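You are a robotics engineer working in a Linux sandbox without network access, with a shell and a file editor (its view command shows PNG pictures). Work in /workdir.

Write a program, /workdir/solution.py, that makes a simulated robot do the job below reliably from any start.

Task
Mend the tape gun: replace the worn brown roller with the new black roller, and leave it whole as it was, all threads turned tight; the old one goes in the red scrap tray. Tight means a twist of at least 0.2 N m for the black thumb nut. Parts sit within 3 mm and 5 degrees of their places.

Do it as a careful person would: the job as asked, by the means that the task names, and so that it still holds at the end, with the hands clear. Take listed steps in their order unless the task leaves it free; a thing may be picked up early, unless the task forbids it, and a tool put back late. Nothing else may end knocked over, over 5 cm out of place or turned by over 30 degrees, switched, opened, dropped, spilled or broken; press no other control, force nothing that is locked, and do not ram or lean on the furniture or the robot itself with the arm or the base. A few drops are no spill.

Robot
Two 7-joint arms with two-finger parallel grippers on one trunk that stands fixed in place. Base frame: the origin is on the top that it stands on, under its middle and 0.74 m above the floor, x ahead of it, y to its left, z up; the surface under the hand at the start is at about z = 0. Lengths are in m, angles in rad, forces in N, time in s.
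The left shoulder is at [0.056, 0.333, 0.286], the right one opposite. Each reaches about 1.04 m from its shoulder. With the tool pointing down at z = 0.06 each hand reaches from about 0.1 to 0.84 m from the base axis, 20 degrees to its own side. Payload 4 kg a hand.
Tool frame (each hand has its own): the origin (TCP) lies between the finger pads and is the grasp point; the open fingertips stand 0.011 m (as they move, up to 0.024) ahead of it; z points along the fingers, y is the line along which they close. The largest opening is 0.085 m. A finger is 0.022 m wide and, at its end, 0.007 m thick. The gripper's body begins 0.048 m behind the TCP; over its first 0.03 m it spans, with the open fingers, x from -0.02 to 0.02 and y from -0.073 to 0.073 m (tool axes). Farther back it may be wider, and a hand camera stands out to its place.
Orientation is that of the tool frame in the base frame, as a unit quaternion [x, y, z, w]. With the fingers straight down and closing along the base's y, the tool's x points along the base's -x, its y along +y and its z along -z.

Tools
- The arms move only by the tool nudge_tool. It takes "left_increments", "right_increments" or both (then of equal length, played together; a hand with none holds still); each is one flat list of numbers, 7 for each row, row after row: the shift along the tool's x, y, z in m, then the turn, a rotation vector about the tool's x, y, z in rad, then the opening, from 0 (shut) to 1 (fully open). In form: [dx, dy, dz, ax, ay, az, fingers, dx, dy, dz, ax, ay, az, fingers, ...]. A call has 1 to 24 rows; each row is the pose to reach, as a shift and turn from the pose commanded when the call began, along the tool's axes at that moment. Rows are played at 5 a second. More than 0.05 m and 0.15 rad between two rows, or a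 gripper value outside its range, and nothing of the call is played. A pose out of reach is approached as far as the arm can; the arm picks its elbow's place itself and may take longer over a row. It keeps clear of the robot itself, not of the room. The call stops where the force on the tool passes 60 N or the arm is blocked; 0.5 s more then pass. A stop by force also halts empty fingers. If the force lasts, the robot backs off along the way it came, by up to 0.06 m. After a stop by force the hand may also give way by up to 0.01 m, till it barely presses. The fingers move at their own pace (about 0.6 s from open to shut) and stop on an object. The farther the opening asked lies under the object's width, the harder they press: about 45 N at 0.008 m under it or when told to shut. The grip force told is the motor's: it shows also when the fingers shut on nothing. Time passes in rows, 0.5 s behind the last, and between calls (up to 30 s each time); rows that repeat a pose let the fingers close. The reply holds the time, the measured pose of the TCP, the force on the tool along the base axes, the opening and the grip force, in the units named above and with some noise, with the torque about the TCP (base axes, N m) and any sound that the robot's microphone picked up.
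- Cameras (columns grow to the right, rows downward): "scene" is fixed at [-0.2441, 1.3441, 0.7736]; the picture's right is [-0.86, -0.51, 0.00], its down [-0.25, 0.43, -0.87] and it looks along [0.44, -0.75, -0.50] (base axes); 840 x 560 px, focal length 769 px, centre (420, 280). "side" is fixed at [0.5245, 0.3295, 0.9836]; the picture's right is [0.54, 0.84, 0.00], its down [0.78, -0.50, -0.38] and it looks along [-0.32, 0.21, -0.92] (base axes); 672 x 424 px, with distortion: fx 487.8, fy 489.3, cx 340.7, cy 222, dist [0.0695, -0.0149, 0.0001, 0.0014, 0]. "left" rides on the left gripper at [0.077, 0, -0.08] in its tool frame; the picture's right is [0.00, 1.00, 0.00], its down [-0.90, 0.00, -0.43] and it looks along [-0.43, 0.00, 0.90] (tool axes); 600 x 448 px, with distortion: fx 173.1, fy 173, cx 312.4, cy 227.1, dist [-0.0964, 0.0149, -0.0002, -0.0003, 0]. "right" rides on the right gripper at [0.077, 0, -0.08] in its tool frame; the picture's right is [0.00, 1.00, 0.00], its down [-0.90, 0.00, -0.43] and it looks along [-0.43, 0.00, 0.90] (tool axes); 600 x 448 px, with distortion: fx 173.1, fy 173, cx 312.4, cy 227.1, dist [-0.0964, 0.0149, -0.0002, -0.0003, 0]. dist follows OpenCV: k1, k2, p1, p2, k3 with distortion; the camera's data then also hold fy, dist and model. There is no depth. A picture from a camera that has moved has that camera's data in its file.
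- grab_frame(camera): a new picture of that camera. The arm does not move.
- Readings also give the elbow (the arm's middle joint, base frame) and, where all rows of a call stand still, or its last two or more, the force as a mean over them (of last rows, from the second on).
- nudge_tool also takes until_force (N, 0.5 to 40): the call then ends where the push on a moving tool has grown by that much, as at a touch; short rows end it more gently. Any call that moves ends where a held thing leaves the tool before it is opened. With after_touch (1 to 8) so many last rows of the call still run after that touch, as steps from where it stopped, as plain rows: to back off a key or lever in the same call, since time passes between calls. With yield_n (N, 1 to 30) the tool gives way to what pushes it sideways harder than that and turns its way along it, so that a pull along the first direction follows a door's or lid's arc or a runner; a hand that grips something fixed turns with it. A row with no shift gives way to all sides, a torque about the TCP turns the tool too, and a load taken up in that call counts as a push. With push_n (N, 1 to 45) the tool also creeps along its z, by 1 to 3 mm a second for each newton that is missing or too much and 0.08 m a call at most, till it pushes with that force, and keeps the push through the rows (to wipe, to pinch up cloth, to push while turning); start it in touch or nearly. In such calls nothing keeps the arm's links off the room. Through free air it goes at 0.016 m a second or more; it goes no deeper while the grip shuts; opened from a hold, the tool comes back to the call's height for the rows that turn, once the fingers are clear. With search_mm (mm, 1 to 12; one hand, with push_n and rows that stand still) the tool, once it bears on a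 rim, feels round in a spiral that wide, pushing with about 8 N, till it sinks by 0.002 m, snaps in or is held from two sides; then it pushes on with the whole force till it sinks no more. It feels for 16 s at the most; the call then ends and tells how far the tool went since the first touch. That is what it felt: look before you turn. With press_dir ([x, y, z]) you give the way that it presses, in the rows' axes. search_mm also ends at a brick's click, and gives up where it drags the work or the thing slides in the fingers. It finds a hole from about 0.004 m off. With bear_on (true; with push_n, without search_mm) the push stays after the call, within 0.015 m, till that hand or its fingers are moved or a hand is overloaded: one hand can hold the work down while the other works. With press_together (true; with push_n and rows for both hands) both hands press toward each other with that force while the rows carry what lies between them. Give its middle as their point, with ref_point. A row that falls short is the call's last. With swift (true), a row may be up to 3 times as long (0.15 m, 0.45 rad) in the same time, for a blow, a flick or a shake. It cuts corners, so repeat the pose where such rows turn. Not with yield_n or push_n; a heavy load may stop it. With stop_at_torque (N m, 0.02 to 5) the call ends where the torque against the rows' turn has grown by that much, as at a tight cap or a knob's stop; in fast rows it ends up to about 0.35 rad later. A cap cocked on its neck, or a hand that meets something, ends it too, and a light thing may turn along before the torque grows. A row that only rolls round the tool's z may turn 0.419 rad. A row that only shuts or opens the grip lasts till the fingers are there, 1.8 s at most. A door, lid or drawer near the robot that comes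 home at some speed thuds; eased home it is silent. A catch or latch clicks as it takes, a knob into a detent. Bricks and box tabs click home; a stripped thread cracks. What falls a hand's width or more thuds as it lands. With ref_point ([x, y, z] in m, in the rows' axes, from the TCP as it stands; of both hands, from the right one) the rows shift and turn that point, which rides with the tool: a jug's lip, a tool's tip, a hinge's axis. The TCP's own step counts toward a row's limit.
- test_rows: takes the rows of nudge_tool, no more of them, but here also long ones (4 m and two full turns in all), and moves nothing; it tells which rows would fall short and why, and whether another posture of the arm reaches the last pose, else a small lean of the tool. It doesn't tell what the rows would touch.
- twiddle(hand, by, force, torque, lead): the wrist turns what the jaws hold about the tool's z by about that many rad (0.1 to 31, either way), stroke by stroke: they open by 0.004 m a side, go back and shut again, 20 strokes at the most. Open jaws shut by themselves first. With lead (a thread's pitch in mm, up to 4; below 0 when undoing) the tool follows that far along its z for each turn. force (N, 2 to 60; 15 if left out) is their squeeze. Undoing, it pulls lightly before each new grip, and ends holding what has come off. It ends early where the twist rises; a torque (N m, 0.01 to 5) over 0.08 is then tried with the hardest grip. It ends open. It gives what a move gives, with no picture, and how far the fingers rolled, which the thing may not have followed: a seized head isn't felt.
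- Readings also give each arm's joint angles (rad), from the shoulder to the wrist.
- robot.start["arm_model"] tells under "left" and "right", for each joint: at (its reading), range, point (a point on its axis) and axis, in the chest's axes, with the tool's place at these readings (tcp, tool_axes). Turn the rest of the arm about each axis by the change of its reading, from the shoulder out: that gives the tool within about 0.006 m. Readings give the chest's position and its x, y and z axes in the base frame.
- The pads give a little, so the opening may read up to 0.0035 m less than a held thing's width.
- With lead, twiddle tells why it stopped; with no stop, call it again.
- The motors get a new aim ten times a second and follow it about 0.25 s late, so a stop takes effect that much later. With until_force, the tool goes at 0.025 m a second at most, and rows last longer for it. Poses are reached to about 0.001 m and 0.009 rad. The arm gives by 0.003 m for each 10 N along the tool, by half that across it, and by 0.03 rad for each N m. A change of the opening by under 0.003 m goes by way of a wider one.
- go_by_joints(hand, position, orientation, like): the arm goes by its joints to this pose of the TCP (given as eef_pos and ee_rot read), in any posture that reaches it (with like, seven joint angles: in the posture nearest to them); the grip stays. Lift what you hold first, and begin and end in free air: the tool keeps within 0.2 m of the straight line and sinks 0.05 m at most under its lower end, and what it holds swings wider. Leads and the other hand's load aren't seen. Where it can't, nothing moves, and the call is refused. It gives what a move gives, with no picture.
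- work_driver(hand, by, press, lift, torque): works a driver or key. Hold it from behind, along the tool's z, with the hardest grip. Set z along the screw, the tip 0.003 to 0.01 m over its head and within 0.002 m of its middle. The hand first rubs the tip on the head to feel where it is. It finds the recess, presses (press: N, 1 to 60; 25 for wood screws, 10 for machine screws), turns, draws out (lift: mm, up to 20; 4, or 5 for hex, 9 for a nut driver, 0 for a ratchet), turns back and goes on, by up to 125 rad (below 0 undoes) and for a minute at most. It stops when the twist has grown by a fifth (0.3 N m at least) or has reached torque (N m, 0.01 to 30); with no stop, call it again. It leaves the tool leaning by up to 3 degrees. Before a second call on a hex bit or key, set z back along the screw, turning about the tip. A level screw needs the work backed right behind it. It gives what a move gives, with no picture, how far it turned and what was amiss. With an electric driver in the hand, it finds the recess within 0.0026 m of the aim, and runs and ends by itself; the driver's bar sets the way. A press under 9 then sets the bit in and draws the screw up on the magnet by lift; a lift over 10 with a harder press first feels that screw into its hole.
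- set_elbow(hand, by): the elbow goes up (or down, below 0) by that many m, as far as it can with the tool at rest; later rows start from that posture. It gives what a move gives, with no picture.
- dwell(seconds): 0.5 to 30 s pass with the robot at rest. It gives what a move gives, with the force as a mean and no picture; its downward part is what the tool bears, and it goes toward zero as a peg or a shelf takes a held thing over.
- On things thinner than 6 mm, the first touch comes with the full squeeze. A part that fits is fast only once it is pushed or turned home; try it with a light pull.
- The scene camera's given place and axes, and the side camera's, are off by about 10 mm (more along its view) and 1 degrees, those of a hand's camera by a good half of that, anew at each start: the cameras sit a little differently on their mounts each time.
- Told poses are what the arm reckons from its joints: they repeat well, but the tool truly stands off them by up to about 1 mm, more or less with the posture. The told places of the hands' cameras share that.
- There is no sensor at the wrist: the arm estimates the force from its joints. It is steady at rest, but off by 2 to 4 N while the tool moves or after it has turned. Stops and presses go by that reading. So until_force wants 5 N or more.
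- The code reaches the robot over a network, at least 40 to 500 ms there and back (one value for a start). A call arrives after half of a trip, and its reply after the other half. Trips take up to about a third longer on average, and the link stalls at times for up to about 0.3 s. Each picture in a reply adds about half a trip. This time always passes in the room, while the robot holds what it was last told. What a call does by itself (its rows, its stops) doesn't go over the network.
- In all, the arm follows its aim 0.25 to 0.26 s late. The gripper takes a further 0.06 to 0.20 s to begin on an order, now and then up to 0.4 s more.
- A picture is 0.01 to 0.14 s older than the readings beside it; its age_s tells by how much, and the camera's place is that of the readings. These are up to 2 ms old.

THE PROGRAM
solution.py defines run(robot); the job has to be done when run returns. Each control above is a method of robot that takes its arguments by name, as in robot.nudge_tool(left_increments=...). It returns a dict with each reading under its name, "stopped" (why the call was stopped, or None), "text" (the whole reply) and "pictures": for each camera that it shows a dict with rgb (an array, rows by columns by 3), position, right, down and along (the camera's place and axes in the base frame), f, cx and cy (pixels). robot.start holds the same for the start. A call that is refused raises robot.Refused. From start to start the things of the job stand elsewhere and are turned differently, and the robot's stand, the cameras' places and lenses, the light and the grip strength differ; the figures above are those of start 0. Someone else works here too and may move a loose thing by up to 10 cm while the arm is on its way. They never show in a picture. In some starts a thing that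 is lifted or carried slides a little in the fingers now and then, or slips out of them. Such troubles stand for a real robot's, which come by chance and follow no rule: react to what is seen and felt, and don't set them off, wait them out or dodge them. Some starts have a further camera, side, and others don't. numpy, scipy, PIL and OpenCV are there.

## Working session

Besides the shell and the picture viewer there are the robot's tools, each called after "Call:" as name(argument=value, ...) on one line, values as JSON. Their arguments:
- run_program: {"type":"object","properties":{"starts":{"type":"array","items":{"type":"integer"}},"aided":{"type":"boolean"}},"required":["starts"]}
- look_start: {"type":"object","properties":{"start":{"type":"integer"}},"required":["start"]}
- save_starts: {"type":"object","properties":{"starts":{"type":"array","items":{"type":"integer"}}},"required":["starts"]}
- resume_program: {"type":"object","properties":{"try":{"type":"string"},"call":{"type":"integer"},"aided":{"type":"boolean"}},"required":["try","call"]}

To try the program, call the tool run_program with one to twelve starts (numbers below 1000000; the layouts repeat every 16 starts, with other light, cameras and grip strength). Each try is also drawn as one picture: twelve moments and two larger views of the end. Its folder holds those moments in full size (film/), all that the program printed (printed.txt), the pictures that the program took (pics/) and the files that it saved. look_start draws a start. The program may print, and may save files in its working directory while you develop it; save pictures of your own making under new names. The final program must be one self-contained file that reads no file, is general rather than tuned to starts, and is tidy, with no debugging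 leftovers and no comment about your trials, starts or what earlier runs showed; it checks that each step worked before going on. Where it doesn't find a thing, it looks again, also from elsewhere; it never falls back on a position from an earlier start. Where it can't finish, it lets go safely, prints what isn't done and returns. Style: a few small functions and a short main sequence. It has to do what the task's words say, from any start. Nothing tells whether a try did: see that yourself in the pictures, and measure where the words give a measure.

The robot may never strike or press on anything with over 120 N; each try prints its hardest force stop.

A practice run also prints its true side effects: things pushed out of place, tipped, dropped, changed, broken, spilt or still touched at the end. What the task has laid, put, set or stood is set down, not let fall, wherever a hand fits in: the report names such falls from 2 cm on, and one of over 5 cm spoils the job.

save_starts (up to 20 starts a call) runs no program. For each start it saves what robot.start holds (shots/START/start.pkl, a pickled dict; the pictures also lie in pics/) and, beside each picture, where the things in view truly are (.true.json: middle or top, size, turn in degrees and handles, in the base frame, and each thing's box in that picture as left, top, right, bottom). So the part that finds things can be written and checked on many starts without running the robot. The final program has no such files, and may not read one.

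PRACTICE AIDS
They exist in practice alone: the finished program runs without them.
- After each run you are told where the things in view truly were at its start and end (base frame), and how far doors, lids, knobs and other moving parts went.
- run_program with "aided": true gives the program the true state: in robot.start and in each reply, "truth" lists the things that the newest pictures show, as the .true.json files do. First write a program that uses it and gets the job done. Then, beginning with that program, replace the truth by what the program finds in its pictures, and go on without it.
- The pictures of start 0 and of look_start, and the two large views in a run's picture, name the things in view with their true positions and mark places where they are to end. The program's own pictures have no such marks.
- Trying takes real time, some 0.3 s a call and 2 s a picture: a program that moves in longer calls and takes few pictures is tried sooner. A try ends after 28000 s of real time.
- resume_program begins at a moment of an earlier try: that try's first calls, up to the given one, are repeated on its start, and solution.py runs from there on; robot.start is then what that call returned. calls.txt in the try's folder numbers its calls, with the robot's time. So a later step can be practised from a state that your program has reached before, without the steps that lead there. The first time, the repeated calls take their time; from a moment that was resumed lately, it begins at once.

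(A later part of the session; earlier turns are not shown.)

```bash
cd /workdir; for s in 0 1 5 13; do echo == $s; grep "PRESS\|WRENCH" runs/020_start$s/log.txt | grep -B4 "WRENCH (1" | awk '/PRESS/{printf "z%.1f F%s T%s g%s r%s | ", $4*1000,$5,$6,$8,$10} /WRENCH/{print $5}'; done
```

```text
== 0
z89.1 F-0.8 T0.12 g0.7 r26 | z88.9 F0.0 T0.07 g0.9 r17 | z88.8 F-1.4 T-0.12 g1.9 r9 | z88.7 F1.2 T0.02 g2.3 r1 | False
z88.8 F3.2 T0.1 g0.3 r-8 | z89.0 F0.7 T-0.17 g5.3 r-12 | True
z88.4 F20.5 T0.27 g0.3 r-29 | z86.8 F18.3 T0.24 g0.3 r-30 | z85.4 F19.2 T0.17 g0.4 r-30 | z83.8 F19.3 T-0.19 g0.4 r-30 | False
z86.9 F20.1 T0.13 g1.1 r-30 | z86.7 F23.3 T0.09 g8.8 r-30 | True
z88.8 F-0.7 T0.0 g0.6 r28 | z88.9 F-0.1 T-0.06 g0.8 r19 | z89.1 F0.9 T0.02 g1.0 r10 | z89.3 F0.5 T-0.05 g1.1 r1 | False
z89.0 F-0.8 T-0.13 g6.4 r-1 | False
z87.9 F17.0 T0.01 g-0.4 r-18 | z86.2 F18.5 T-0.13 g-0.5 r-17 | z85.5 F19.2 T0.24 g-0.3 r-21 | z85.1 F22.9 T0.48 g-0.3 r-29 | False
z87.3 F20.6 T0.34 g-0.2 r-30 | z87.0 F22.3 T0.42 g0.0 r-38 | z87.2 F20.8 T0.37 g6.1 r-41 | True
== 1
z88.5 F-0.8 T-0.05 g-1.1 r25 | z88.5 F-0.9 T0.07 g-1.0 r16 | z88.7 F-0.4 T-0.01 g-0.8 r7 | z88.5 F-0.6 T0.05 g-0.7 r-1 | False
z89.6 F0.7 T0.25 g1.7 r-9 | z89.6 F-2.3 T0.16 g8.6 r-11 | False
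z88.4 F19.1 T0.32 g1.4 r-19 | z88.2 F21.6 T0.48 g1.7 r-27 | z88.0 F20.2 T0.33 g8.8 r-29 | True
z89.3 F-0.7 T0.03 g-0.5 r27 | z89.3 F-1.7 T0.07 g-0.5 r18 | z89.3 F1.0 T0.07 g-0.5 r9 | z89.3 F-1.7 T0.14 g-0.5 r0 | False
z88.5 F-0.7 T0.25 g4.6 r-4 | False
z89.1 F21.7 T0.33 g0.6 r-19 | z87.7 F20.6 T0.31 g0.6 r-20 | z85.9 F19.5 T0.14 g0.6 r-21 | z84.9 F20.9 T0.48 g0.7 r-22 | False
z89.1 F21.2 T0.42 g1.8 r-28 | z88.9 F18.5 T0.59 g2.4 r-36 | z88.6 F19.9 T0.49 g10.0 r-36 | True
== 5
z89.5 F0.3 T0.08 g-0.2 r27 | z89.5 F0.8 T0.02 g-0.2 r18 | z89.4 F-1.2 T0.09 g-0.3 r9 | z89.4 F0.8 T0.18 g-0.3 r0 | False
z88.8 F-0.1 T0.13 g0.2 r-9 | z88.7 F0.4 T0.05 g6.3 r-12 | True
z88.8 F20.4 T0.22 g0.9 r-20 | z88.6 F20.6 T0.26 g1.1 r-29 | z88.5 F22.6 T0.2 g9.0 r-29 | True
z89.2 F-0.4 T-0.02 g-0.8 r27 | z89.1 F2.1 T0.06 g-0.8 r18 | z89.1 F-0.6 T-0.06 g-0.7 r9 | z89.1 F-1.2 T-0.07 g-0.8 r0 | False
z88.3 F2.1 T0.0 g0.4 r-9 | z88.3 F-0.4 T0.22 g7.3 r-11 | False
z89.5 F21.3 T0.2 g0.9 r-19 | z89.4 F19.7 T0.16 g1.0 r-27 | z88.9 F21.3 T0.27 g5.4 r-31 | True
== 13
z89.8 F-0.3 T0.01 g0.0 r26 | z89.5 F-0.3 T0.04 g0.1 r17 | z89.5 F-0.2 T0.07 g0.1 r8 | z89.4 F2.0 T-0.01 g0.1 r-1 | False
z88.8 F-0.6 T0.24 g0.0 r-9 | z88.8 F-0.5 T0.18 g3.8 r-13 | z88.8 F1.6 T0.19 g11.6 r-15 | True
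z88.6 F26.9 T0.45 g-0.0 r-24 | z88.5 F21.7 T0.5 g0.7 r-32 | z88.3 F22.3 T0.49 g8.5 r-32 | True
z89.0 F0.6 T-0.01 g-0.3 r27 | z89.0 F1.0 T-0.02 g-0.5 r18 | z89.0 F0.4 T-0.01 g-0.1 r9 | z89.0 F0.4 T-0.02 g-0.0 r0 | False
z89.1 F-0.5 T0.25 g6.7 r-2 | False
z88.5 F22.1 T0.39 g-0.0 r-18 | z86.8 F18.5 T0.2 g-0.1 r-19 | z85.4 F19.4 T0.02 g-0.2 r-19 | z84.6 F22.0 T0.33 g-0.2 r-21 | False
z88.9 F23.5 T0.48 g0.2 r-29 | z88.7 F24.2 T0.65 g0.2 r-37 | z88.4 F19.3 T0.48 g5.9 r-40 | True
```

```bash
cd /workdir; wc -l src/*; cat src/a_geometry.py src/b_things.py src/c_vision.py
```

```text
  108 src/a_geometry.py
   88 src/b_things.py
  210 src/c_vision.py
  123 src/d_hand.py
  132 src/e_bench.py
  424 src/f_job.py
 1085 total
import copy
from functools import cached_property
from itertools import pairwise
from operator import itemgetter

import cv2
import numpy as np
from scipy import ndimage
from scipy.optimize import least_squares
from scipy.spatial.transform import Rotation

MM, DEG = 0.001, np.pi / 180
inv, norm, first = np.linalg.inv, np.linalg.norm, itemgetter(0)


class Trouble(Exception):
    """A step did not go as expected; it is begun again from what is seen then."""


# ---------------------------------------------------------------- poses (4 x 4 matrices)

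def pose(x=0.0, y=0.0, z=0.0, rx=0.0, ry=0.0, rz=0.0):
    T = np.eye(4)
    T[:3, 3] = x, y, z
    T[:3, :3] = cv2.Rodrigues(np.array([rx, ry, rz], float))[0]
    return T


def parts_of(T):
    """The shift and the rotation vector of a pose."""
    return np.r_[T[:3, 3], Rotation.from_matrix(T[:3, :3]).as_rotvec()]


def apply(T, points):
    return np.asarray(points) @ T[:3, :3].T + T[:3, 3]


def raised(T, height):
    return pose(z=height) @ T


def heading_of(T):
    return np.arctan2(T[1, 0], T[0, 0])


def wrap(angle):
    return (angle + np.pi) % (2 * np.pi) - np.pi


def nearby(T, limit):
    """The pose shifted about the bench by up to limit, the least shift first."""
    steps = np.arange(-limit, limit + MM, 10 * MM)
    return (pose(x, y) @ T for x, y in sorted(((x, y) for x in steps for y in steps), key=norm))


# ---------------------------------------------------------------- shapes

class Prism:
    """A convex prism of one colour: an anticlockwise outline between two heights, in mm."""

    def __init__(self, outline, low, high, colour=None):
        xy = np.array(outline, float) * MM
        n = len(xy)
        i, j = np.arange(n), (np.arange(n) + 1) % n
        out = (xy[j] - xy) @ [[0, -1], [1, 0]]
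        out /= norm(out, axis=1)[:, None]
        self.colour = colour
        self.corners = np.r_[np.c_[xy, [low * MM] * n], np.c_[xy, [high * MM] * n]]
        self.normals = np.r_[np.c_[out, np.zeros(n)], [[0, 0, -1], [0, 0, 1]]]
        self.offsets = np.r_[(out * xy).sum(1), -low * MM, high * MM]
        # Each edge: its two corners, then the faces to its left and right.
        self.edges = np.r_[np.c_[i, j, i, [n] * n], np.c_[i + n, j + n, [n + 1] * n, i],
                           np.c_[j, j + n, i, j]]

    def shifted(self, shift):
        twin = copy.copy(self)
        twin.corners, twin.offsets = self.corners + shift, self.offsets + self.normals @ shift
        return twin

    def silhouette(self, eye):
        """Points along the outline as seen from eye, and the outward directions there."""
        facing = self.normals @ eye > self.offsets
        edges = self.edges[facing[self.edges[:, 2]] != facing[self.edges[:, 3]]]
        a, b = self.corners[edges[:, 0]], self.corners[edges[:, 1]]
        out = np.cross(b - a, eye - a) * np.where(facing[edges[:, 2]], 1, -1)[:, None]
        counts = np.ceil(norm(b - a, axis=1) / (2.5 * MM)).astype(int)
        k = np.repeat(np.arange(len(edges)), counts)
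        along = np.concatenate([(np.arange(c) + 0.5) / c for c in counts])[:, None]
        return a[k] + (b - a)[k] * along, (out / norm(out, axis=1)[:, None])[k]

    def crossing(self, eye, points, margin=0.0):
        """Where each ray from eye through a point enters (the point is at 1); inf if it misses."""
        room = self.offsets + margin * (self.normals[:, 2] == 0) - self.normals @ eye
        rate = (points - eye) @ self.normals.T + 1e-12
        enter = np.where(rate < 0, room / rate, 0).max(1)
        leave = np.where(rate > 0, room / rate, np.inf).min(1)
        return np.where(enter < leave, enter, np.inf)


def disc(x, y, radius, sides=24):
    angles = np.arange(sides) * 2 * np.pi / sides
    return np.c_[np.cos(angles), np.sin(angles)] * radius / np.cos(np.pi / sides) + [x, y]


def box(x0, x1, y0, y1):
    return [(x0, y0), (x1, y0), (x1, y1), (x0, y1)]



# ---------------------------------------------------------------- the things of the job

class Thing:
    """A rigid thing and where it was last seen. Its first prism bears its main colour."""

    def __init__(self, name, shape, symmetry=1):
        self.name, self.shape, self.colour, self.pose = name, shape, shape[0].colour, None
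        self.symmetry = symmetry  # it looks the same in so many turns about its z

    def corners(self):
        return np.concatenate([prism.corners for prism in self.shape])

    def contains(self, points, margin):
        local = apply(inv(self.pose), points)
        return np.any([(local @ p.normals.T < p.offsets + margin).all(1) for p in self.shape], 0)


class Part(Thing):
    """A part of the gun. In mm: its seat in the gun's frame, the height of the pins it goes over,
    the point where it is gripped, its width there and the length of its thread. Unless turn says
    otherwise, the fingers close along its y."""

    def __init__(self, name, shape, symmetry, seat, pins, grip, width, thread=0, turn=0):
        super().__init__(name, shape, symmetry)
        self.seat, self.rise = pose(*np.multiply(seat, MM)), (pins - seat[2]) * MM
        self.grip, self.width, self.thread = np.multiply(grip, MM), width * MM, thread * MM
        self.turn = turn
        self.mounted = None  # its pose in the gun's frame while it is on the gun

    @property
    def height(self):
        return self.mounted[2, 3] - self.seat[2, 3]


def tape_gun():
    """The bare gun. Its frame: on the bench between the two studs, x toward the tape roll."""
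    plate = [(-48.0, 17.5), (-48.0, -17.5), (-14.0, -57.5), (116.9, -48.4), (159.8, -12.9),
             (159.8, 44.7), (94.6, 74.3), (-14.0, 57.5)]
    handle = [(45, -47), (63, -131), (95, -124), (77, -40)]
    pins = [Prism(disc(*at, 8), 4, top, 'steel')
            for *at, top in ((0, 42, 4, 71), (0, -42, 4, 71), (-26, -2, 3, 60))]
    return Thing('tape gun', [Prism(plate, 0, 4, 'orange'), Prism(handle, 0, 34, 'dark'), *pins,
                              Prism(disc(102.1, 14.2, 53.5), 4, 50.4, 'tan'),
                              Prism(disc(102.1, 14.2, 37.1, 48), 50.5, 50.6, 'orange')])


def thumb_nut(y):
    return Part('thumb nut', [Prism(disc(0, 0, 12.9), 3.3, 12.9, 'black'), Prism(disc(0, 0, 7, 8), 0, 3.3, 'dark')], 8,
                seat=(0, y, 59), pins=71.5, grip=(0, 0, 8.5), width=24, thread=5.7)


def side_cover():
    holes = [Prism(disc(x, y, 3.7, 12), 4.1, 4.2, 'hole') for x, y in ((0, 42), (0, -42), (-26, -2))]
    return Part('side cover', [Prism(box(-40, 18, -56, 56), 0, 4, 'orange'),
                               Prism(box(-4, 4, -20, 20), 4, 16, 'orange'), *holes], 1,
                seat=(0, 0, 55), pins=71.5, grip=(0, 0, 13), width=8, turn=90 * DEG)


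def blue_guard():
    flap = [(-41, 61.3), (-6.5, 44.5), (-5, 47.5), (-39.5, 64.3)]
    walls = [Prism(outline, 0, 51, 'blue')
             for outline in (box(-2, 2, -40, 40), disc(0, 42, 8.3), disc(0, -42, 8.3), flap)]
    return Part('blue guard', [*walls, Prism(box(-18, 2, -22, 18), 47, 51, 'blue')], 1,
                seat=(0, 0, 4), pins=71.5, grip=(-15, -2, 46), width=40)


def roller(name, colour):
    return Part(name, [Prism(disc(0, 0, 14), 0, 46, colour), Prism(disc(0, 0, 6.5), 46.1, 46.2, 'white')],
                24, seat=(-26, -2, 4), pins=60, grip=(0, 0, 32), width=28)


def scrap_tray():
    half = np.array([(64, -44), (64, 44), (59, 49), (-59, 49)])
    return Thing('red scrap tray', [Prism(np.r_[half, -half], 0, 22, 'red')], 2)


def gripper(tool, width):
    """The hand's own fingers and body, which hide things from its camera."""
    gap = width / MM / 2
    tip = 25 - 13 * (gap / 42.5) ** 2.5
    links = (gap - 0.5, gap + 9, -16, tip), (gap + 4, gap + 24, -20, tip - 18), (min(gap, 16) - 1, gap + 45, -48, -16)
    fingers = [Prism(box(-12, 12, *span), low, high, 'dark')
               for inner, outer, low, high in links for span in ((inner, outer), (-outer, -inner))]
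    hand = Thing('hand', [*fingers, Prism(box(-22, 22, -75, 75), -80, -46, 'dark')])
    hand.pose = tool
    return hand


# ---------------------------------------------------------------- seeing

# Weights of red, green and blue under which a colour stands out from its surroundings.
CONTRAST = {'orange': (1, -1, 0), 'red': (0.5, -1, 0), 'hole': (-1, 1, 0), 'blue': (-0.5, -0.5, 1), 'black': (-0.5, -0.5, 0),
            'brown': (-1, 0.5, 0), 'white': (0.3, 0.3, 0.4)}
# Ranges of hue (degrees), saturation and brightness, once the bench is scaled to BENCH_RGB.
COLOURS = {'bench': (15, 65, 0.13, 0.40, 105, 999), 'brown': (15, 65, 0.25, 0.55, 45, 150),
           'tan': (28, 60, 0.55, 1, 60, 999), 'orange': (6, 28, 0.62, 1, 45, 999),
           'red': (-20, 6, 0.45, 1, 45, 999), 'green': (95, 170, 0.35, 1, 35, 999),
           'blue': (-145, -85, 0.48, 1, 35, 999), 'black': (-180, 180, 0, 0.5, 0, 85)}
GROUNDS = 'bench', 'brown', 'red', 'green', 'orange'  # what a thing can stand on; shade looks brown
BENCH_RGB = np.array([200, 182, 150])
CELL, CORNER = 2 * MM, np.array([-0.1, -1.1])
BENCH = np.pad(np.moveaxis(np.mgrid[:500, :1100], 0, -1) * CELL + CORNER, ((0, 0), (0, 0), (0, 1)))
SEEN = 0.55  # the share of a thing's outline that must show for it to count as seen
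FLAT = (10 * MM, 10 * MM, 0, 0, 0, 10 * DEG)  # how a thing that stands on the bench may be off


class View:
    """A picture and its camera. A hand's camera shares that hand's mount correction."""

    def __init__(self, picture, mount=np.eye(4), blinds=()):
        self.lens, self.mount, self.blinds = picture, mount, list(blinds)
        self.told = np.eye(4)
        self.told[:3] = np.transpose([picture[key] for key in ('right', 'down', 'along', 'position')])
        self.rgb = cv2.GaussianBlur(picture['rgb'].astype(np.float32), (0, 0), 0.6)
        rgb = self.sample(self.pixels(BENCH[75:350:6, 250:950:6])).reshape(-1, 3)
        rgb = rgb[rgb.min(1) > 35]
        warmth = rgb[:, 0] / rgb[:, 2]
        if len(rgb) > 20:
            self.rgb *= BENCH_RGB / np.median(rgb[warmth >= np.median(warmth)], 0)

    @property
    def eye(self):
        return (self.told @ self.mount)[:3, 3]

    def pixels(self, points):
        lens = self.lens
        k1, k2, p1, p2, k3 = lens.get('dist', np.zeros(5))
        local = apply(inv(self.told @ self.mount), points)
        x, y = np.moveaxis(np.clip(local[..., :2] / np.maximum(local[..., 2:], MM), -2.6, 2.6), -1, 0)
        r = x * x + y * y
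        gain = np.maximum(1 + r * (k1 + r * (k2 + r * k3)), 0.7)
        u = x * gain + 2 * p1 * x * y + p2 * (r + 2 * x * x)
        v = y * gain + 2 * p2 * x * y + p1 * (r + 2 * y * y)
        return np.stack([lens['f'] * u + lens['cx'], lens.get('fy', lens['f']) * v + lens['cy']], -1)

    def sample(self, pixels):
        """The picture's values at a table of pixels; nan outside it."""
        values = cv2.remap(self.rgb, pixels.astype(np.float32), None, cv2.INTER_CUBIC)
        inside = (pixels > 2) & (pixels < np.array(self.rgb.shape[1::-1]) - 3)
        return np.where(inside.all(-1, keepdims=True), np.maximum(values, 1), np.nan)

    def colours(self, points):
        """For each colour, at which of a table of points the picture shows it."""
        rgb = self.sample(self.pixels(points))
        hue, saturation, value = np.moveaxis(cv2.cvtColor(rgb, cv2.COLOR_RGB2HSV), -1, 0)
        hue = (hue + 180) % 360 - 180
        masks = {name: (h0 <= hue) & (hue < h1) & (s0 <= saturation) & (saturation <= s1)
                 & (v0 <= value) & (value < v1) for name, (h0, h1, s0, s1, v0, v1) in COLOURS.items()}
        black = masks['black'] | (value < 30)
        return {**masks, 'black': black, 'dark': black, 'any': value > 0}

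    @cached_property
    def map(self):
        """The picture's colours, cast onto the cells of the bench."""
        return self.colours(BENCH)

    def cells(self, points):
        """The cells of the bench that lie behind these points."""
        eye = self.eye
        behind = eye[:2] + (points[:, :2] - eye[:2]) * eye[2] / np.maximum(eye[2] - points[:, 2:], 0.01)
        return np.round((behind - CORNER) / CELL).astype(np.int32)

    def paint(self, prisms):
        """Draws prisms, each with its pose and its shade, onto the cells of the bench."""
        canvas = np.zeros(BENCH.shape[:2], np.uint8)
        for prism, T, shade in prisms:
            hull = cv2.convexHull(self.cells(apply(T, prism.corners))[:, ::-1].copy())
            cv2.fillConvexPoly(canvas, hull, int(shade))
        return canvas


def at_cells(values, points):
    cells = np.clip((points[:, :2] - CORNER) / CELL, 0, np.array(values.shape) - 1).astype(int)
    return values[cells[:, 0], cells[:, 1]]


def grown(mask, cells):
    return cv2.dilate(np.uint8(mask), np.ones((2 * cells + 1,) * 2)) > 0


def overlap(mask, stencil):
    """How many cells of the mask the stencil covers, for each shift of the stencil."""
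    return cv2.filter2D(np.float32(mask), -1, np.float32(stencil), borderType=cv2.BORDER_CONSTANT)


def candidates(view, thing, others, rest=np.eye(4)):
    """Poses, resting as given, in which the thing would explain a patch of its colour; with scores."""
    hidden = view.paint((prism, other.pose, 1) for other in others + view.blinds for prism in other.shape
                        if prism.colour == thing.colour or other.pose[2, 3] + prism.corners[-1, 2] > 0.03)
    seen = view.map['any'] & ~grown(hidden, 2)
    clutter = seen & ~np.any([view.map[colour] for colour in GROUNDS if colour != thing.colour], 0)
    patches, _ = ndimage.label(grown(view.map[thing.colour] & seen, 1))
    corners = apply(rest, thing.corners())
    middle, span = (corners.min(0) + corners.max(0)) / 2, norm(np.ptp(corners, axis=0)) / CELL
    layers = sorted(thing.shape, key=lambda prism: apply(rest, prism.corners)[:, 2].max())
    shades = {colour: shade for shade, colour in enumerate({prism.colour for prism in layers}, 1)}
    for label, window in enumerate(ndimage.find_objects(patches), 1):
        cells = np.argwhere(patches[window] == label) + [window[0].start, window[1].start]
        if not 0.05 < len(cells) / span ** 2 < 3:
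            continue
        behind = np.r_[cells.mean(0) * CELL + CORNER, 0]
        centre = behind + (view.eye - behind) * middle[2] / view.eye[2]
        near = tuple(slice(max(int(cell - span), 0), int(cell + span)) for cell in cells.mean(0))
        scored = []
        for turn in np.arange(0, 360 / (thing.symmetry if rest[2, 2] > 0.9 else 1), 15) * DEG:
            T = pose(*centre, rz=turn) @ pose(*-middle) @ rest
            drawn = view.paint((prism, T, shades[prism.colour]) for prism in layers)[near]
            alike = sum(overlap(view.map[colour][near] & seen[near], drawn == shade)
                        for colour, shade in shades.items() if colour in view.map)
            shown = np.maximum(overlap(seen[near], drawn > 0), 0.7 * np.count_nonzero(drawn))
            score = alike / (1 + shown + overlap(clutter[near], grown(drawn, 5) & (drawn == 0)))
            shift = np.unravel_index(score.argmax(), score.shape) - np.array(score.shape) // 2
            scored.append((score.max(), pose(*shift * CELL * (1 - middle[2] / view.eye[2])) @ T))
        yield from (found for found in sorted(scored, key=first)[-2:] if found[0] > 0.45)


def floor_under(view, thing, T):
    """The height that a thing stands at: that of the bench, or of a tray's floor or the gun's plate."""
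    corners = apply(T, thing.corners())
    around = view.colours((corners * 1.8 - corners.mean(0) * 0.8)[None] * [1, 1, 0])
    higher = sum(around[colour].sum() for colour in ('red', 'green', 'orange') if colour != thing.colour)
    return 4 * MM if higher > around['bench'].sum() else 0.0


def visible_outline(view, thing, T, others):
    """The points of the outline that should show as edges, their outward ways and their contrasts."""
    eye = apply(inv(T), view.eye)
    outlines = [(prism, *prism.silhouette(eye)) for prism in thing.shape if prism.colour in CONTRAST]
    owners = np.array([prism for prism, points, _ in outlines for _ in points])
    points, out = (np.concatenate([outline[i] for outline in outlines]) for i in (1, 2))
    depth, backdrop = np.full(len(points), np.inf), np.full(len(points), None)
    for shape, U in [(thing.shape, T), *((other.shape, other.pose) for other in others + view.blinds)]:
        for prism in shape:
            enter = prism.crossing(apply(inv(U), view.eye), apply(inv(U) @ T, points), 1.5 * MM)
            nearer = (enter < depth) & (owners != prism)
            depth[nearer], backdrop[nearer] = enter[nearer], prism.colour
    keep = (depth > 0.99) & (backdrop != [prism.colour for prism in owners])
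    return points[keep], out[keep], np.array([CONTRAST[prism.colour] for prism in owners])[keep]


def match_edges(view, thing, T, others, reach):
    """Outline points, the way across the outline, and the edge found within reach pixels (or nan)."""
    points, out, contrast = visible_outline(view, thing, T, others)
    if not len(points):
        return points, np.zeros((0, 2)), np.zeros((0, 2))
    along = np.cross(out, points - apply(inv(T), view.eye))
    at = view.pixels(apply(T, points))
    across = (view.pixels(apply(T, points + along * MM)) - at) @ [[0, 1], [-1, 0]]
    across /= norm(across, axis=1)[:, None] + 1e-12
    steps = np.arange(-reach - 1, reach + 1.01, 0.125)
    rgb = view.sample(at[:, None] + across[:, None] * steps[:, None])
    level = (rgb * contrast[:, None]).sum(2)
    shown = rgb.max((1, 2)) > 70  # neither outside the picture nor lost in the dark
    fall = (level[:, :-16] - level[:, 16:])[shown]
    best = fall.argmax(1)
    sharp = (fall.max(1) > 15) & (best > 0) & (best < fall.shape[1] - 1)
    offset = np.where(sharp, steps[best + 8], np.nan)
    return points[shown], across[shown], at[shown] + across[shown] * offset[:, None]


def fit(views, thing, T, others, spread=FLAT, frame=None, mount_spread=(0,) * 6, reaches=(6, 3, 2)):
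    """Moves the pose T, within about spread along the frame's axes, till the outline lies on the
    pictures' edges. Returns the share of the outline that does, and the pose."""
    frame = pose(*T[:3, 3]) if frame is None else frame
    spread, mount = np.r_[spread, mount_spread], views[0].mount
    told, free = mount.copy(), np.zeros(np.count_nonzero(spread))

    def moved(values):
        change = np.zeros(12)
        change[spread > 0] = values * spread[spread > 0]
        mount[:] = told @ pose(*change[6:])
        return frame @ pose(*change[:6]) @ inv(frame) @ T

    def misses(values):
        U = moved(values)
        off = [((view.pixels(apply(U, points)) - edge) * across).sum(1)
               for view, (points, across, edge) in zip(views, matches)]
        return np.nan_to_num(np.concatenate(off), nan=9)

    def costs(values):
        off = misses(values) * 5 / reach
        return np.r_[np.sign(off) * np.sqrt(np.log1p(off ** 2)), 1.5 * values]

    for reach in reaches:
        matches = [match_edges(view, thing, moved(free), others, reach) for view in views]
        free = least_squares(costs, free, max_nfev=25).x
    off = misses(free)
    return np.sum(abs(off) < 1.0) / max(len(off), 8), moved(free)


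def track(views, thing, T, others, reaches=(6, 3, 2)):
    """Fits a thing that stands near T. Returns the share of its outline that is seen, and its pose."""
    if isinstance(thing, Part):
        T = raised(T, floor_under(views[-1], thing, T) - apply(T, thing.corners())[:, 2].min())
    turns = thing.symmetry <= 2 or T[2, 2] < 0.9
    return fit(views, thing, T, others, (*FLAT[:5], FLAT[5] * turns), reaches=reaches)
```

```bash
cd /workdir; cat src/d_hand.py src/e_bench.py
```

```text
# ---------------------------------------------------------------- a hand

HIGH, LOOKOUT = 0.15, 0.33  # heights of the TCP for carrying and for looking around
PAD = 18 * MM  # how far ahead of the TCP a thing is gripped


def facing(point, heading, lean=0.0):
    """The tool gripping a point from above, its camera toward heading and raised by lean."""
    return pose(*point, rz=heading) @ pose(ry=-lean) @ pose(rx=np.pi) @ pose(z=-PAD)


def at_height(T, height):
    return raised(T, max(height - T[2, 3], 0))


class Hand:
    def __init__(self, robot, side):
        self.robot, self.side, self.sign = robot, side, 1 if side == 'left' else -1
        self.shoulder = np.array([0.06, 0.33 * self.sign, 0.286])
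        self.reply, self.opening = robot.start, 0.085
        self.home = self.anchor = self.pose  # where it began, and where it last turned a nut
        self.mount = np.eye(4)  # how the camera truly sits, against what is told
        self.part, self.hold = None, None  # what it carries, and that part's pose in the tool frame

    def reading(self, name):
        return self.reply[f'{self.side}_{name}']

    @property
    def pose(self):
        return pose(*self.reading('eef_pos'), *Rotation.from_quat(self.reading('ee_rot')).as_rotvec())

    def view(self):
        picture = self.robot.grab_frame(camera=self.side)['pictures'][self.side]
        return View(picture, self.mount, [gripper(self.pose, self.reading('width'))])

    def bearing(self, T):
        x, y = T[:2, 3] - self.shoulder[:2]
        return np.arctan2(y, x)

    def slack(self, tool):
        """By about how much a tool pose is in reach and clear of the other arm and the mast."""
        stretch = norm(apply(tool, [0, 0, -0.3095]) - self.shoulder)
        body = apply(tool, [[0, 0, -0.08], [0.04, 0, -0.1], [0, 0, -0.3]])[:, :2]
        from_arm = norm(body - self.shoulder[:2] * [1, -1], axis=1) - [0.12, 0.13, 0.12]
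        from_mast = norm(body, axis=1) - [0.075, 0.1, 0.075]
        return min(stretch - 0.245, 0.725 - stretch, *from_arm, *from_mast)

    def rows(self, steps):
        numbers = [[*parts_of(step), np.clip(opening / 0.085, 0, 1)] for step, opening in steps]
        return {f'{self.side}_increments': np.ravel(numbers).tolist()}

    def can_reach(self, tool):
        steps = [(inv(self.pose) @ T, 0.04) for T in (*self.route(tool), tool)]
        return 'fall short' not in self.robot.test_rows(**self.rows(steps))['text']

    def play(self, steps, **options):
        """Plays rows, each a change of pose and an opening, and checks what the hand carries."""
        self.reply = self.robot.nudge_tool(**self.rows(steps), **options)
        self.opening = steps[-1][1]
        part = self.part
        if part:
            part.pose = self.pose @ self.hold
            if self.reading('width') < part.width - 4 * MM:
                self.part = part.pose = None
                raise Trouble(f'the {part.name} slipped out of the fingers')

    def move(self, *targets, step=0.04, **options):
        """Goes straight through the targets. False if a touch that was asked for ended it."""
        for _ in range(6):
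            start = here = self.pose
            path = []
            for index, target in enumerate(targets):
                change = parts_of(inv(here) @ target)
                count = int(max(norm(change[:3]) / step, norm(change[3:]) / 0.14)) + 1
                path += [(index, here @ pose(*change * (k + 1) / count)) for k in range(count)]
                here = target
            self.play([(inv(start) @ T, self.opening) for _, T in path[:24]], **options)
            if 'left the tool' in self.reply['text']:
                continue
            if 'out of reach' in self.reply['text'] or self.reply['stopped'] and not options:
                raise Trouble(f'the {self.side} hand did not get where it was sent')
            if self.reply['stopped'] or len(path) <= 24:
                return not self.reply['stopped']
            targets = targets[path[24][0]:]
        raise Trouble(f'the {self.side} hand makes no headway')

    def route(self, tool):
        """The way to above a tool pose: over everything on the bench, and round the robot."""
        start, end = at_height(self.pose, HIGH), at_height(tool, HIGH)
        middle = (start + end) / 2
        roll = np.mean([wrap(heading_of(T) - self.bearing(T)) for T in (start, end)])
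        halfway = facing(middle[:3, 3] - [0, 0, PAD], self.bearing(middle) + roll, middle[2, 0])
        least = min(self.slack(start), self.slack(end), 0.01) - MM
        return start, next((T for T in nearby(halfway, 0.1) if self.slack(T) > least), halfway), end

    def travel(self, tool):
        self.move(*self.route(tool))

    def swing(self, tool):
        """Goes by the joints, high over the bench, into a plain elbow-up posture."""
        top = at_height(self.pose, 0.38)
        self.move(next((T for T in nearby(top, 0.2) if self.slack(T) > 0), top))
        bearing, turn = -self.sign * self.bearing(tool), -self.sign * heading_of(tool)
        self.reply = self.robot.go_by_joints(
            hand=self.side, position=tool[:3, 3].tolist(),
            orientation=Rotation.from_matrix(tool[:3, :3]).as_quat().tolist(),
            like=[float(bearing), 0.5, 0.0, 1.4, 0.0, 1.2, float(wrap(turn - bearing))])

    def fingers(self, opening):
        self.play([(np.eye(4), opening)])

    def let_go(self):
        self.part = None
        self.fingers(self.reading('width') + 10 * MM)

    def push(self):
        return self.reading('contact_force')[2]

    def twist(self):
        """The torque about the vertical, at rest."""
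        return self.reading('wrist_torque')[2]


# ---------------------------------------------------------------- what is where on the bench

# Places to look from, in the gun's frame: x, y, the TCP's height and the camera's heading in degrees.
SEARCH_PLACES = ((0.03, -0.06), (0.03, 0.08), (0.03, 0.24), (0.12, 0.12, LOOKOUT, 90),
                 (0.12, -0.1, LOOKOUT, 60), (0.03, -0.25), (0.1, -0.42))
CALIBRATION_PLACES = ((0.08, -0.04, 0.28, 90), (0.02, 0.12, 0.22, 10), (0, -0.12, 0.17, 0),
                      (0.13, -0.02, HIGH, 90), (0.07, -0.03, HIGH, 140), (0, -0.02, HIGH, 90))


class Bench:
    def __init__(self, robot):
        self.robot, self.hands, self.hand = robot, [Hand(robot, 'left'), Hand(robot, 'right')], None
        self.gun, self.tray = tape_gun(), scrap_tray()
        self.nuts, self.cover, self.guard = [thumb_nut(42), thumb_nut(-42)], side_cover(), blue_guard()
        self.old, self.new = roller('worn roller', 'brown'), roller('new roller', 'black')
        self.parts = [*self.nuts, self.cover, self.guard, self.old, self.new]
        for part in self.parts[:-1]:
            part.mounted = part.seat
        self.place = None  # where the gun stood when it was first touched
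        self.headroom = None  # for each cell, how far it is from anything tall

    def others(self, thing):
        return [t for t in (self.gun, *self.parts) if t is not thing and t.pose is not None]

    def whole_gun(self):
        return Thing(self.gun.name, self.gun.shape + [
            prism.shifted(part.mounted[:3, 3])
            for part in self.parts if part.mounted is not None for prism in part.shape])

    def note(self, thing, T):
        thing.pose = T
        for part in self.parts:
            if part.mounted is not None:
                part.pose = self.gun.pose @ part.mounted

    def vantage(self, x=0.03, y=0.0, z=LOOKOUT, heading=0):
        """A tool pose in reach near a place in the gun's frame."""
        tool = self.gun.pose @ facing((x, y, z - PAD), heading * DEG)
        return next((T for T in nearby(tool, 0.3) if self.hand.slack(T) > 0.025), tool)

    def overview(self, *place):
        self.hand.travel(self.vantage(*place))
        return self.hand.view()

    def overviews(self, places=SEARCH_PLACES):
        return (self.overview(*place) for place in places if self.hand.can_reach(self.vantage(*place)))

    def search(self, views, thing):
        """Looks for a thing all over the last view; all the views must bear it out. True if found."""
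        model, others, rests = thing, self.others(thing), [np.eye(4)]
        if thing is self.gun:
            model, others = self.whole_gun(), [part for part in others if part.mounted is None]
        elif thing in self.parts and thing is not self.cover:
            rests += [pose(ry=90 * DEG), pose(ry=-90 * DEG)][:1 if thing.symmetry > 1 else 2]
        for rest in rests:
            fits = [(score, *track(views, model, T, others, (10, 5, 3, 2)))
                    for score, T in candidates(views[-1], model, others, rest)
                    if norm((T - self.gun.pose)[:3, 3]) < 0.55]
            fits = [(score + share, T) for score, share, T in fits if share > SEEN + 0.25 * (len(views) > 1)]
            if fits:
                self.note(thing, max(fits, key=first)[1])
                return True
        return False

    def find(self, thing):
        """Searches for a thing in pairs of views, from one place after another."""
        thing.pose = thing.pose if thing is self.gun else None
        if not any(self.search(pair, thing) for pair in pairwise(self.overviews())):
            raise Trouble(f'the {thing.name} is nowhere to be seen')

    def look(self, thing):
        """Measures a thing, and what the hand holds, from where the hand is. Returns the view."""
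        view, before = self.hand.view(), thing.pose
        if self.hand.part:
            self.look_in_hand(view)
        share, T = track([view], thing, before, self.others(thing))
        if share < SEEN or norm((T - before)[:3, 3]) > 15 * MM:
            self.find(thing)
            raise Trouble(f'the {thing.name} was not seen where it had been')
        self.note(thing, T)
        return view

    def look_in_hand(self, view):
        hand, part = self.hand, self.hand.part
        for scale, reaches in ((1, (4, 2, 2)), (4, (14, 8, 4, 2))):
            spread = scale * np.array([MM, 0, 1.5 * MM, 0, 3 * DEG, 0])
            share, T = fit([view], part, part.pose, self.others(part), spread, hand.pose @ pose(z=PAD),
                           reaches=reaches)
            if share > SEEN:
                part.pose, hand.hold = T, inv(hand.pose) @ T
                return

    def park(self, hand):
        """Swings a hand aside, no nearer to the wall behind the bench than it stood at the start."""
        bearing = hand.bearing(hand.home) + hand.sign * 45 * DEG
        aside = pose(*hand.shoulder[:2], rz=bearing) @ facing((0.45, 0, 0.36), 0)
        rearward = self.gun.pose[:3, 0]
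        hand.swing(pose(*rearward * min((hand.home - aside)[:3, 3] @ rearward, 0)) @ aside)

    def use(self, hand):
        """Parks the other hand, swings this one over the gun, and calibrates its camera on the gun."""
        self.park(next(other for other in self.hands if other is not hand))
        self.hand = hand
        hand.swing(self.vantage())
        hand.fingers(0.036)
        found = next((view for view in self.overviews() if self.search([view], self.gun)), None)
        if found is None or not self.calibrate([found]):
            hand.mount[:], self.hand = np.eye(4), None
            raise Trouble('the views of the tape gun do not agree')

    def calibrate(self, views):
        """Fits the gun's pose and the camera's mount to views from all round. True if they agree."""
        side, share = np.sign(across(self.hand, self.gun.pose)), 0
        for view in self.overviews(np.multiply(CALIBRATION_PLACES, (1, side, 1, side))):
            views.append(view)
            share, T = fit(views, self.whole_gun(), self.gun.pose, [], FLAT,
                           mount_spread=[5 * MM] * 3 + [0.6 * DEG] * 3, reaches=(12, 8, 4, 2))
            self.note(self.gun, T)
        return len(views) > 3 and share > 0.78

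    def room(self, without=None):
        """Looks around and returns, for each cell, how far it is from anything that is not bare bench."""
        view = self.overview()
        bare = view.map['bench'] | view.map['brown']
        if without:
            bare |= grown(view.paint((prism, self.gun.pose, 1) for prism in without.shape), 4)
        tall = ~np.any([view.map[colour] for colour in COLOURS], 0) & ~view.paint(
            (prism, other.pose, 1) for other in self.others(None) for prism in other.shape).astype(bool)
        self.headroom = ndimage.distance_transform_edt(~ndimage.binary_opening(tall, iterations=5)) * CELL
        return ndimage.distance_transform_edt(~ndimage.binary_opening(~bare)) * CELL
```

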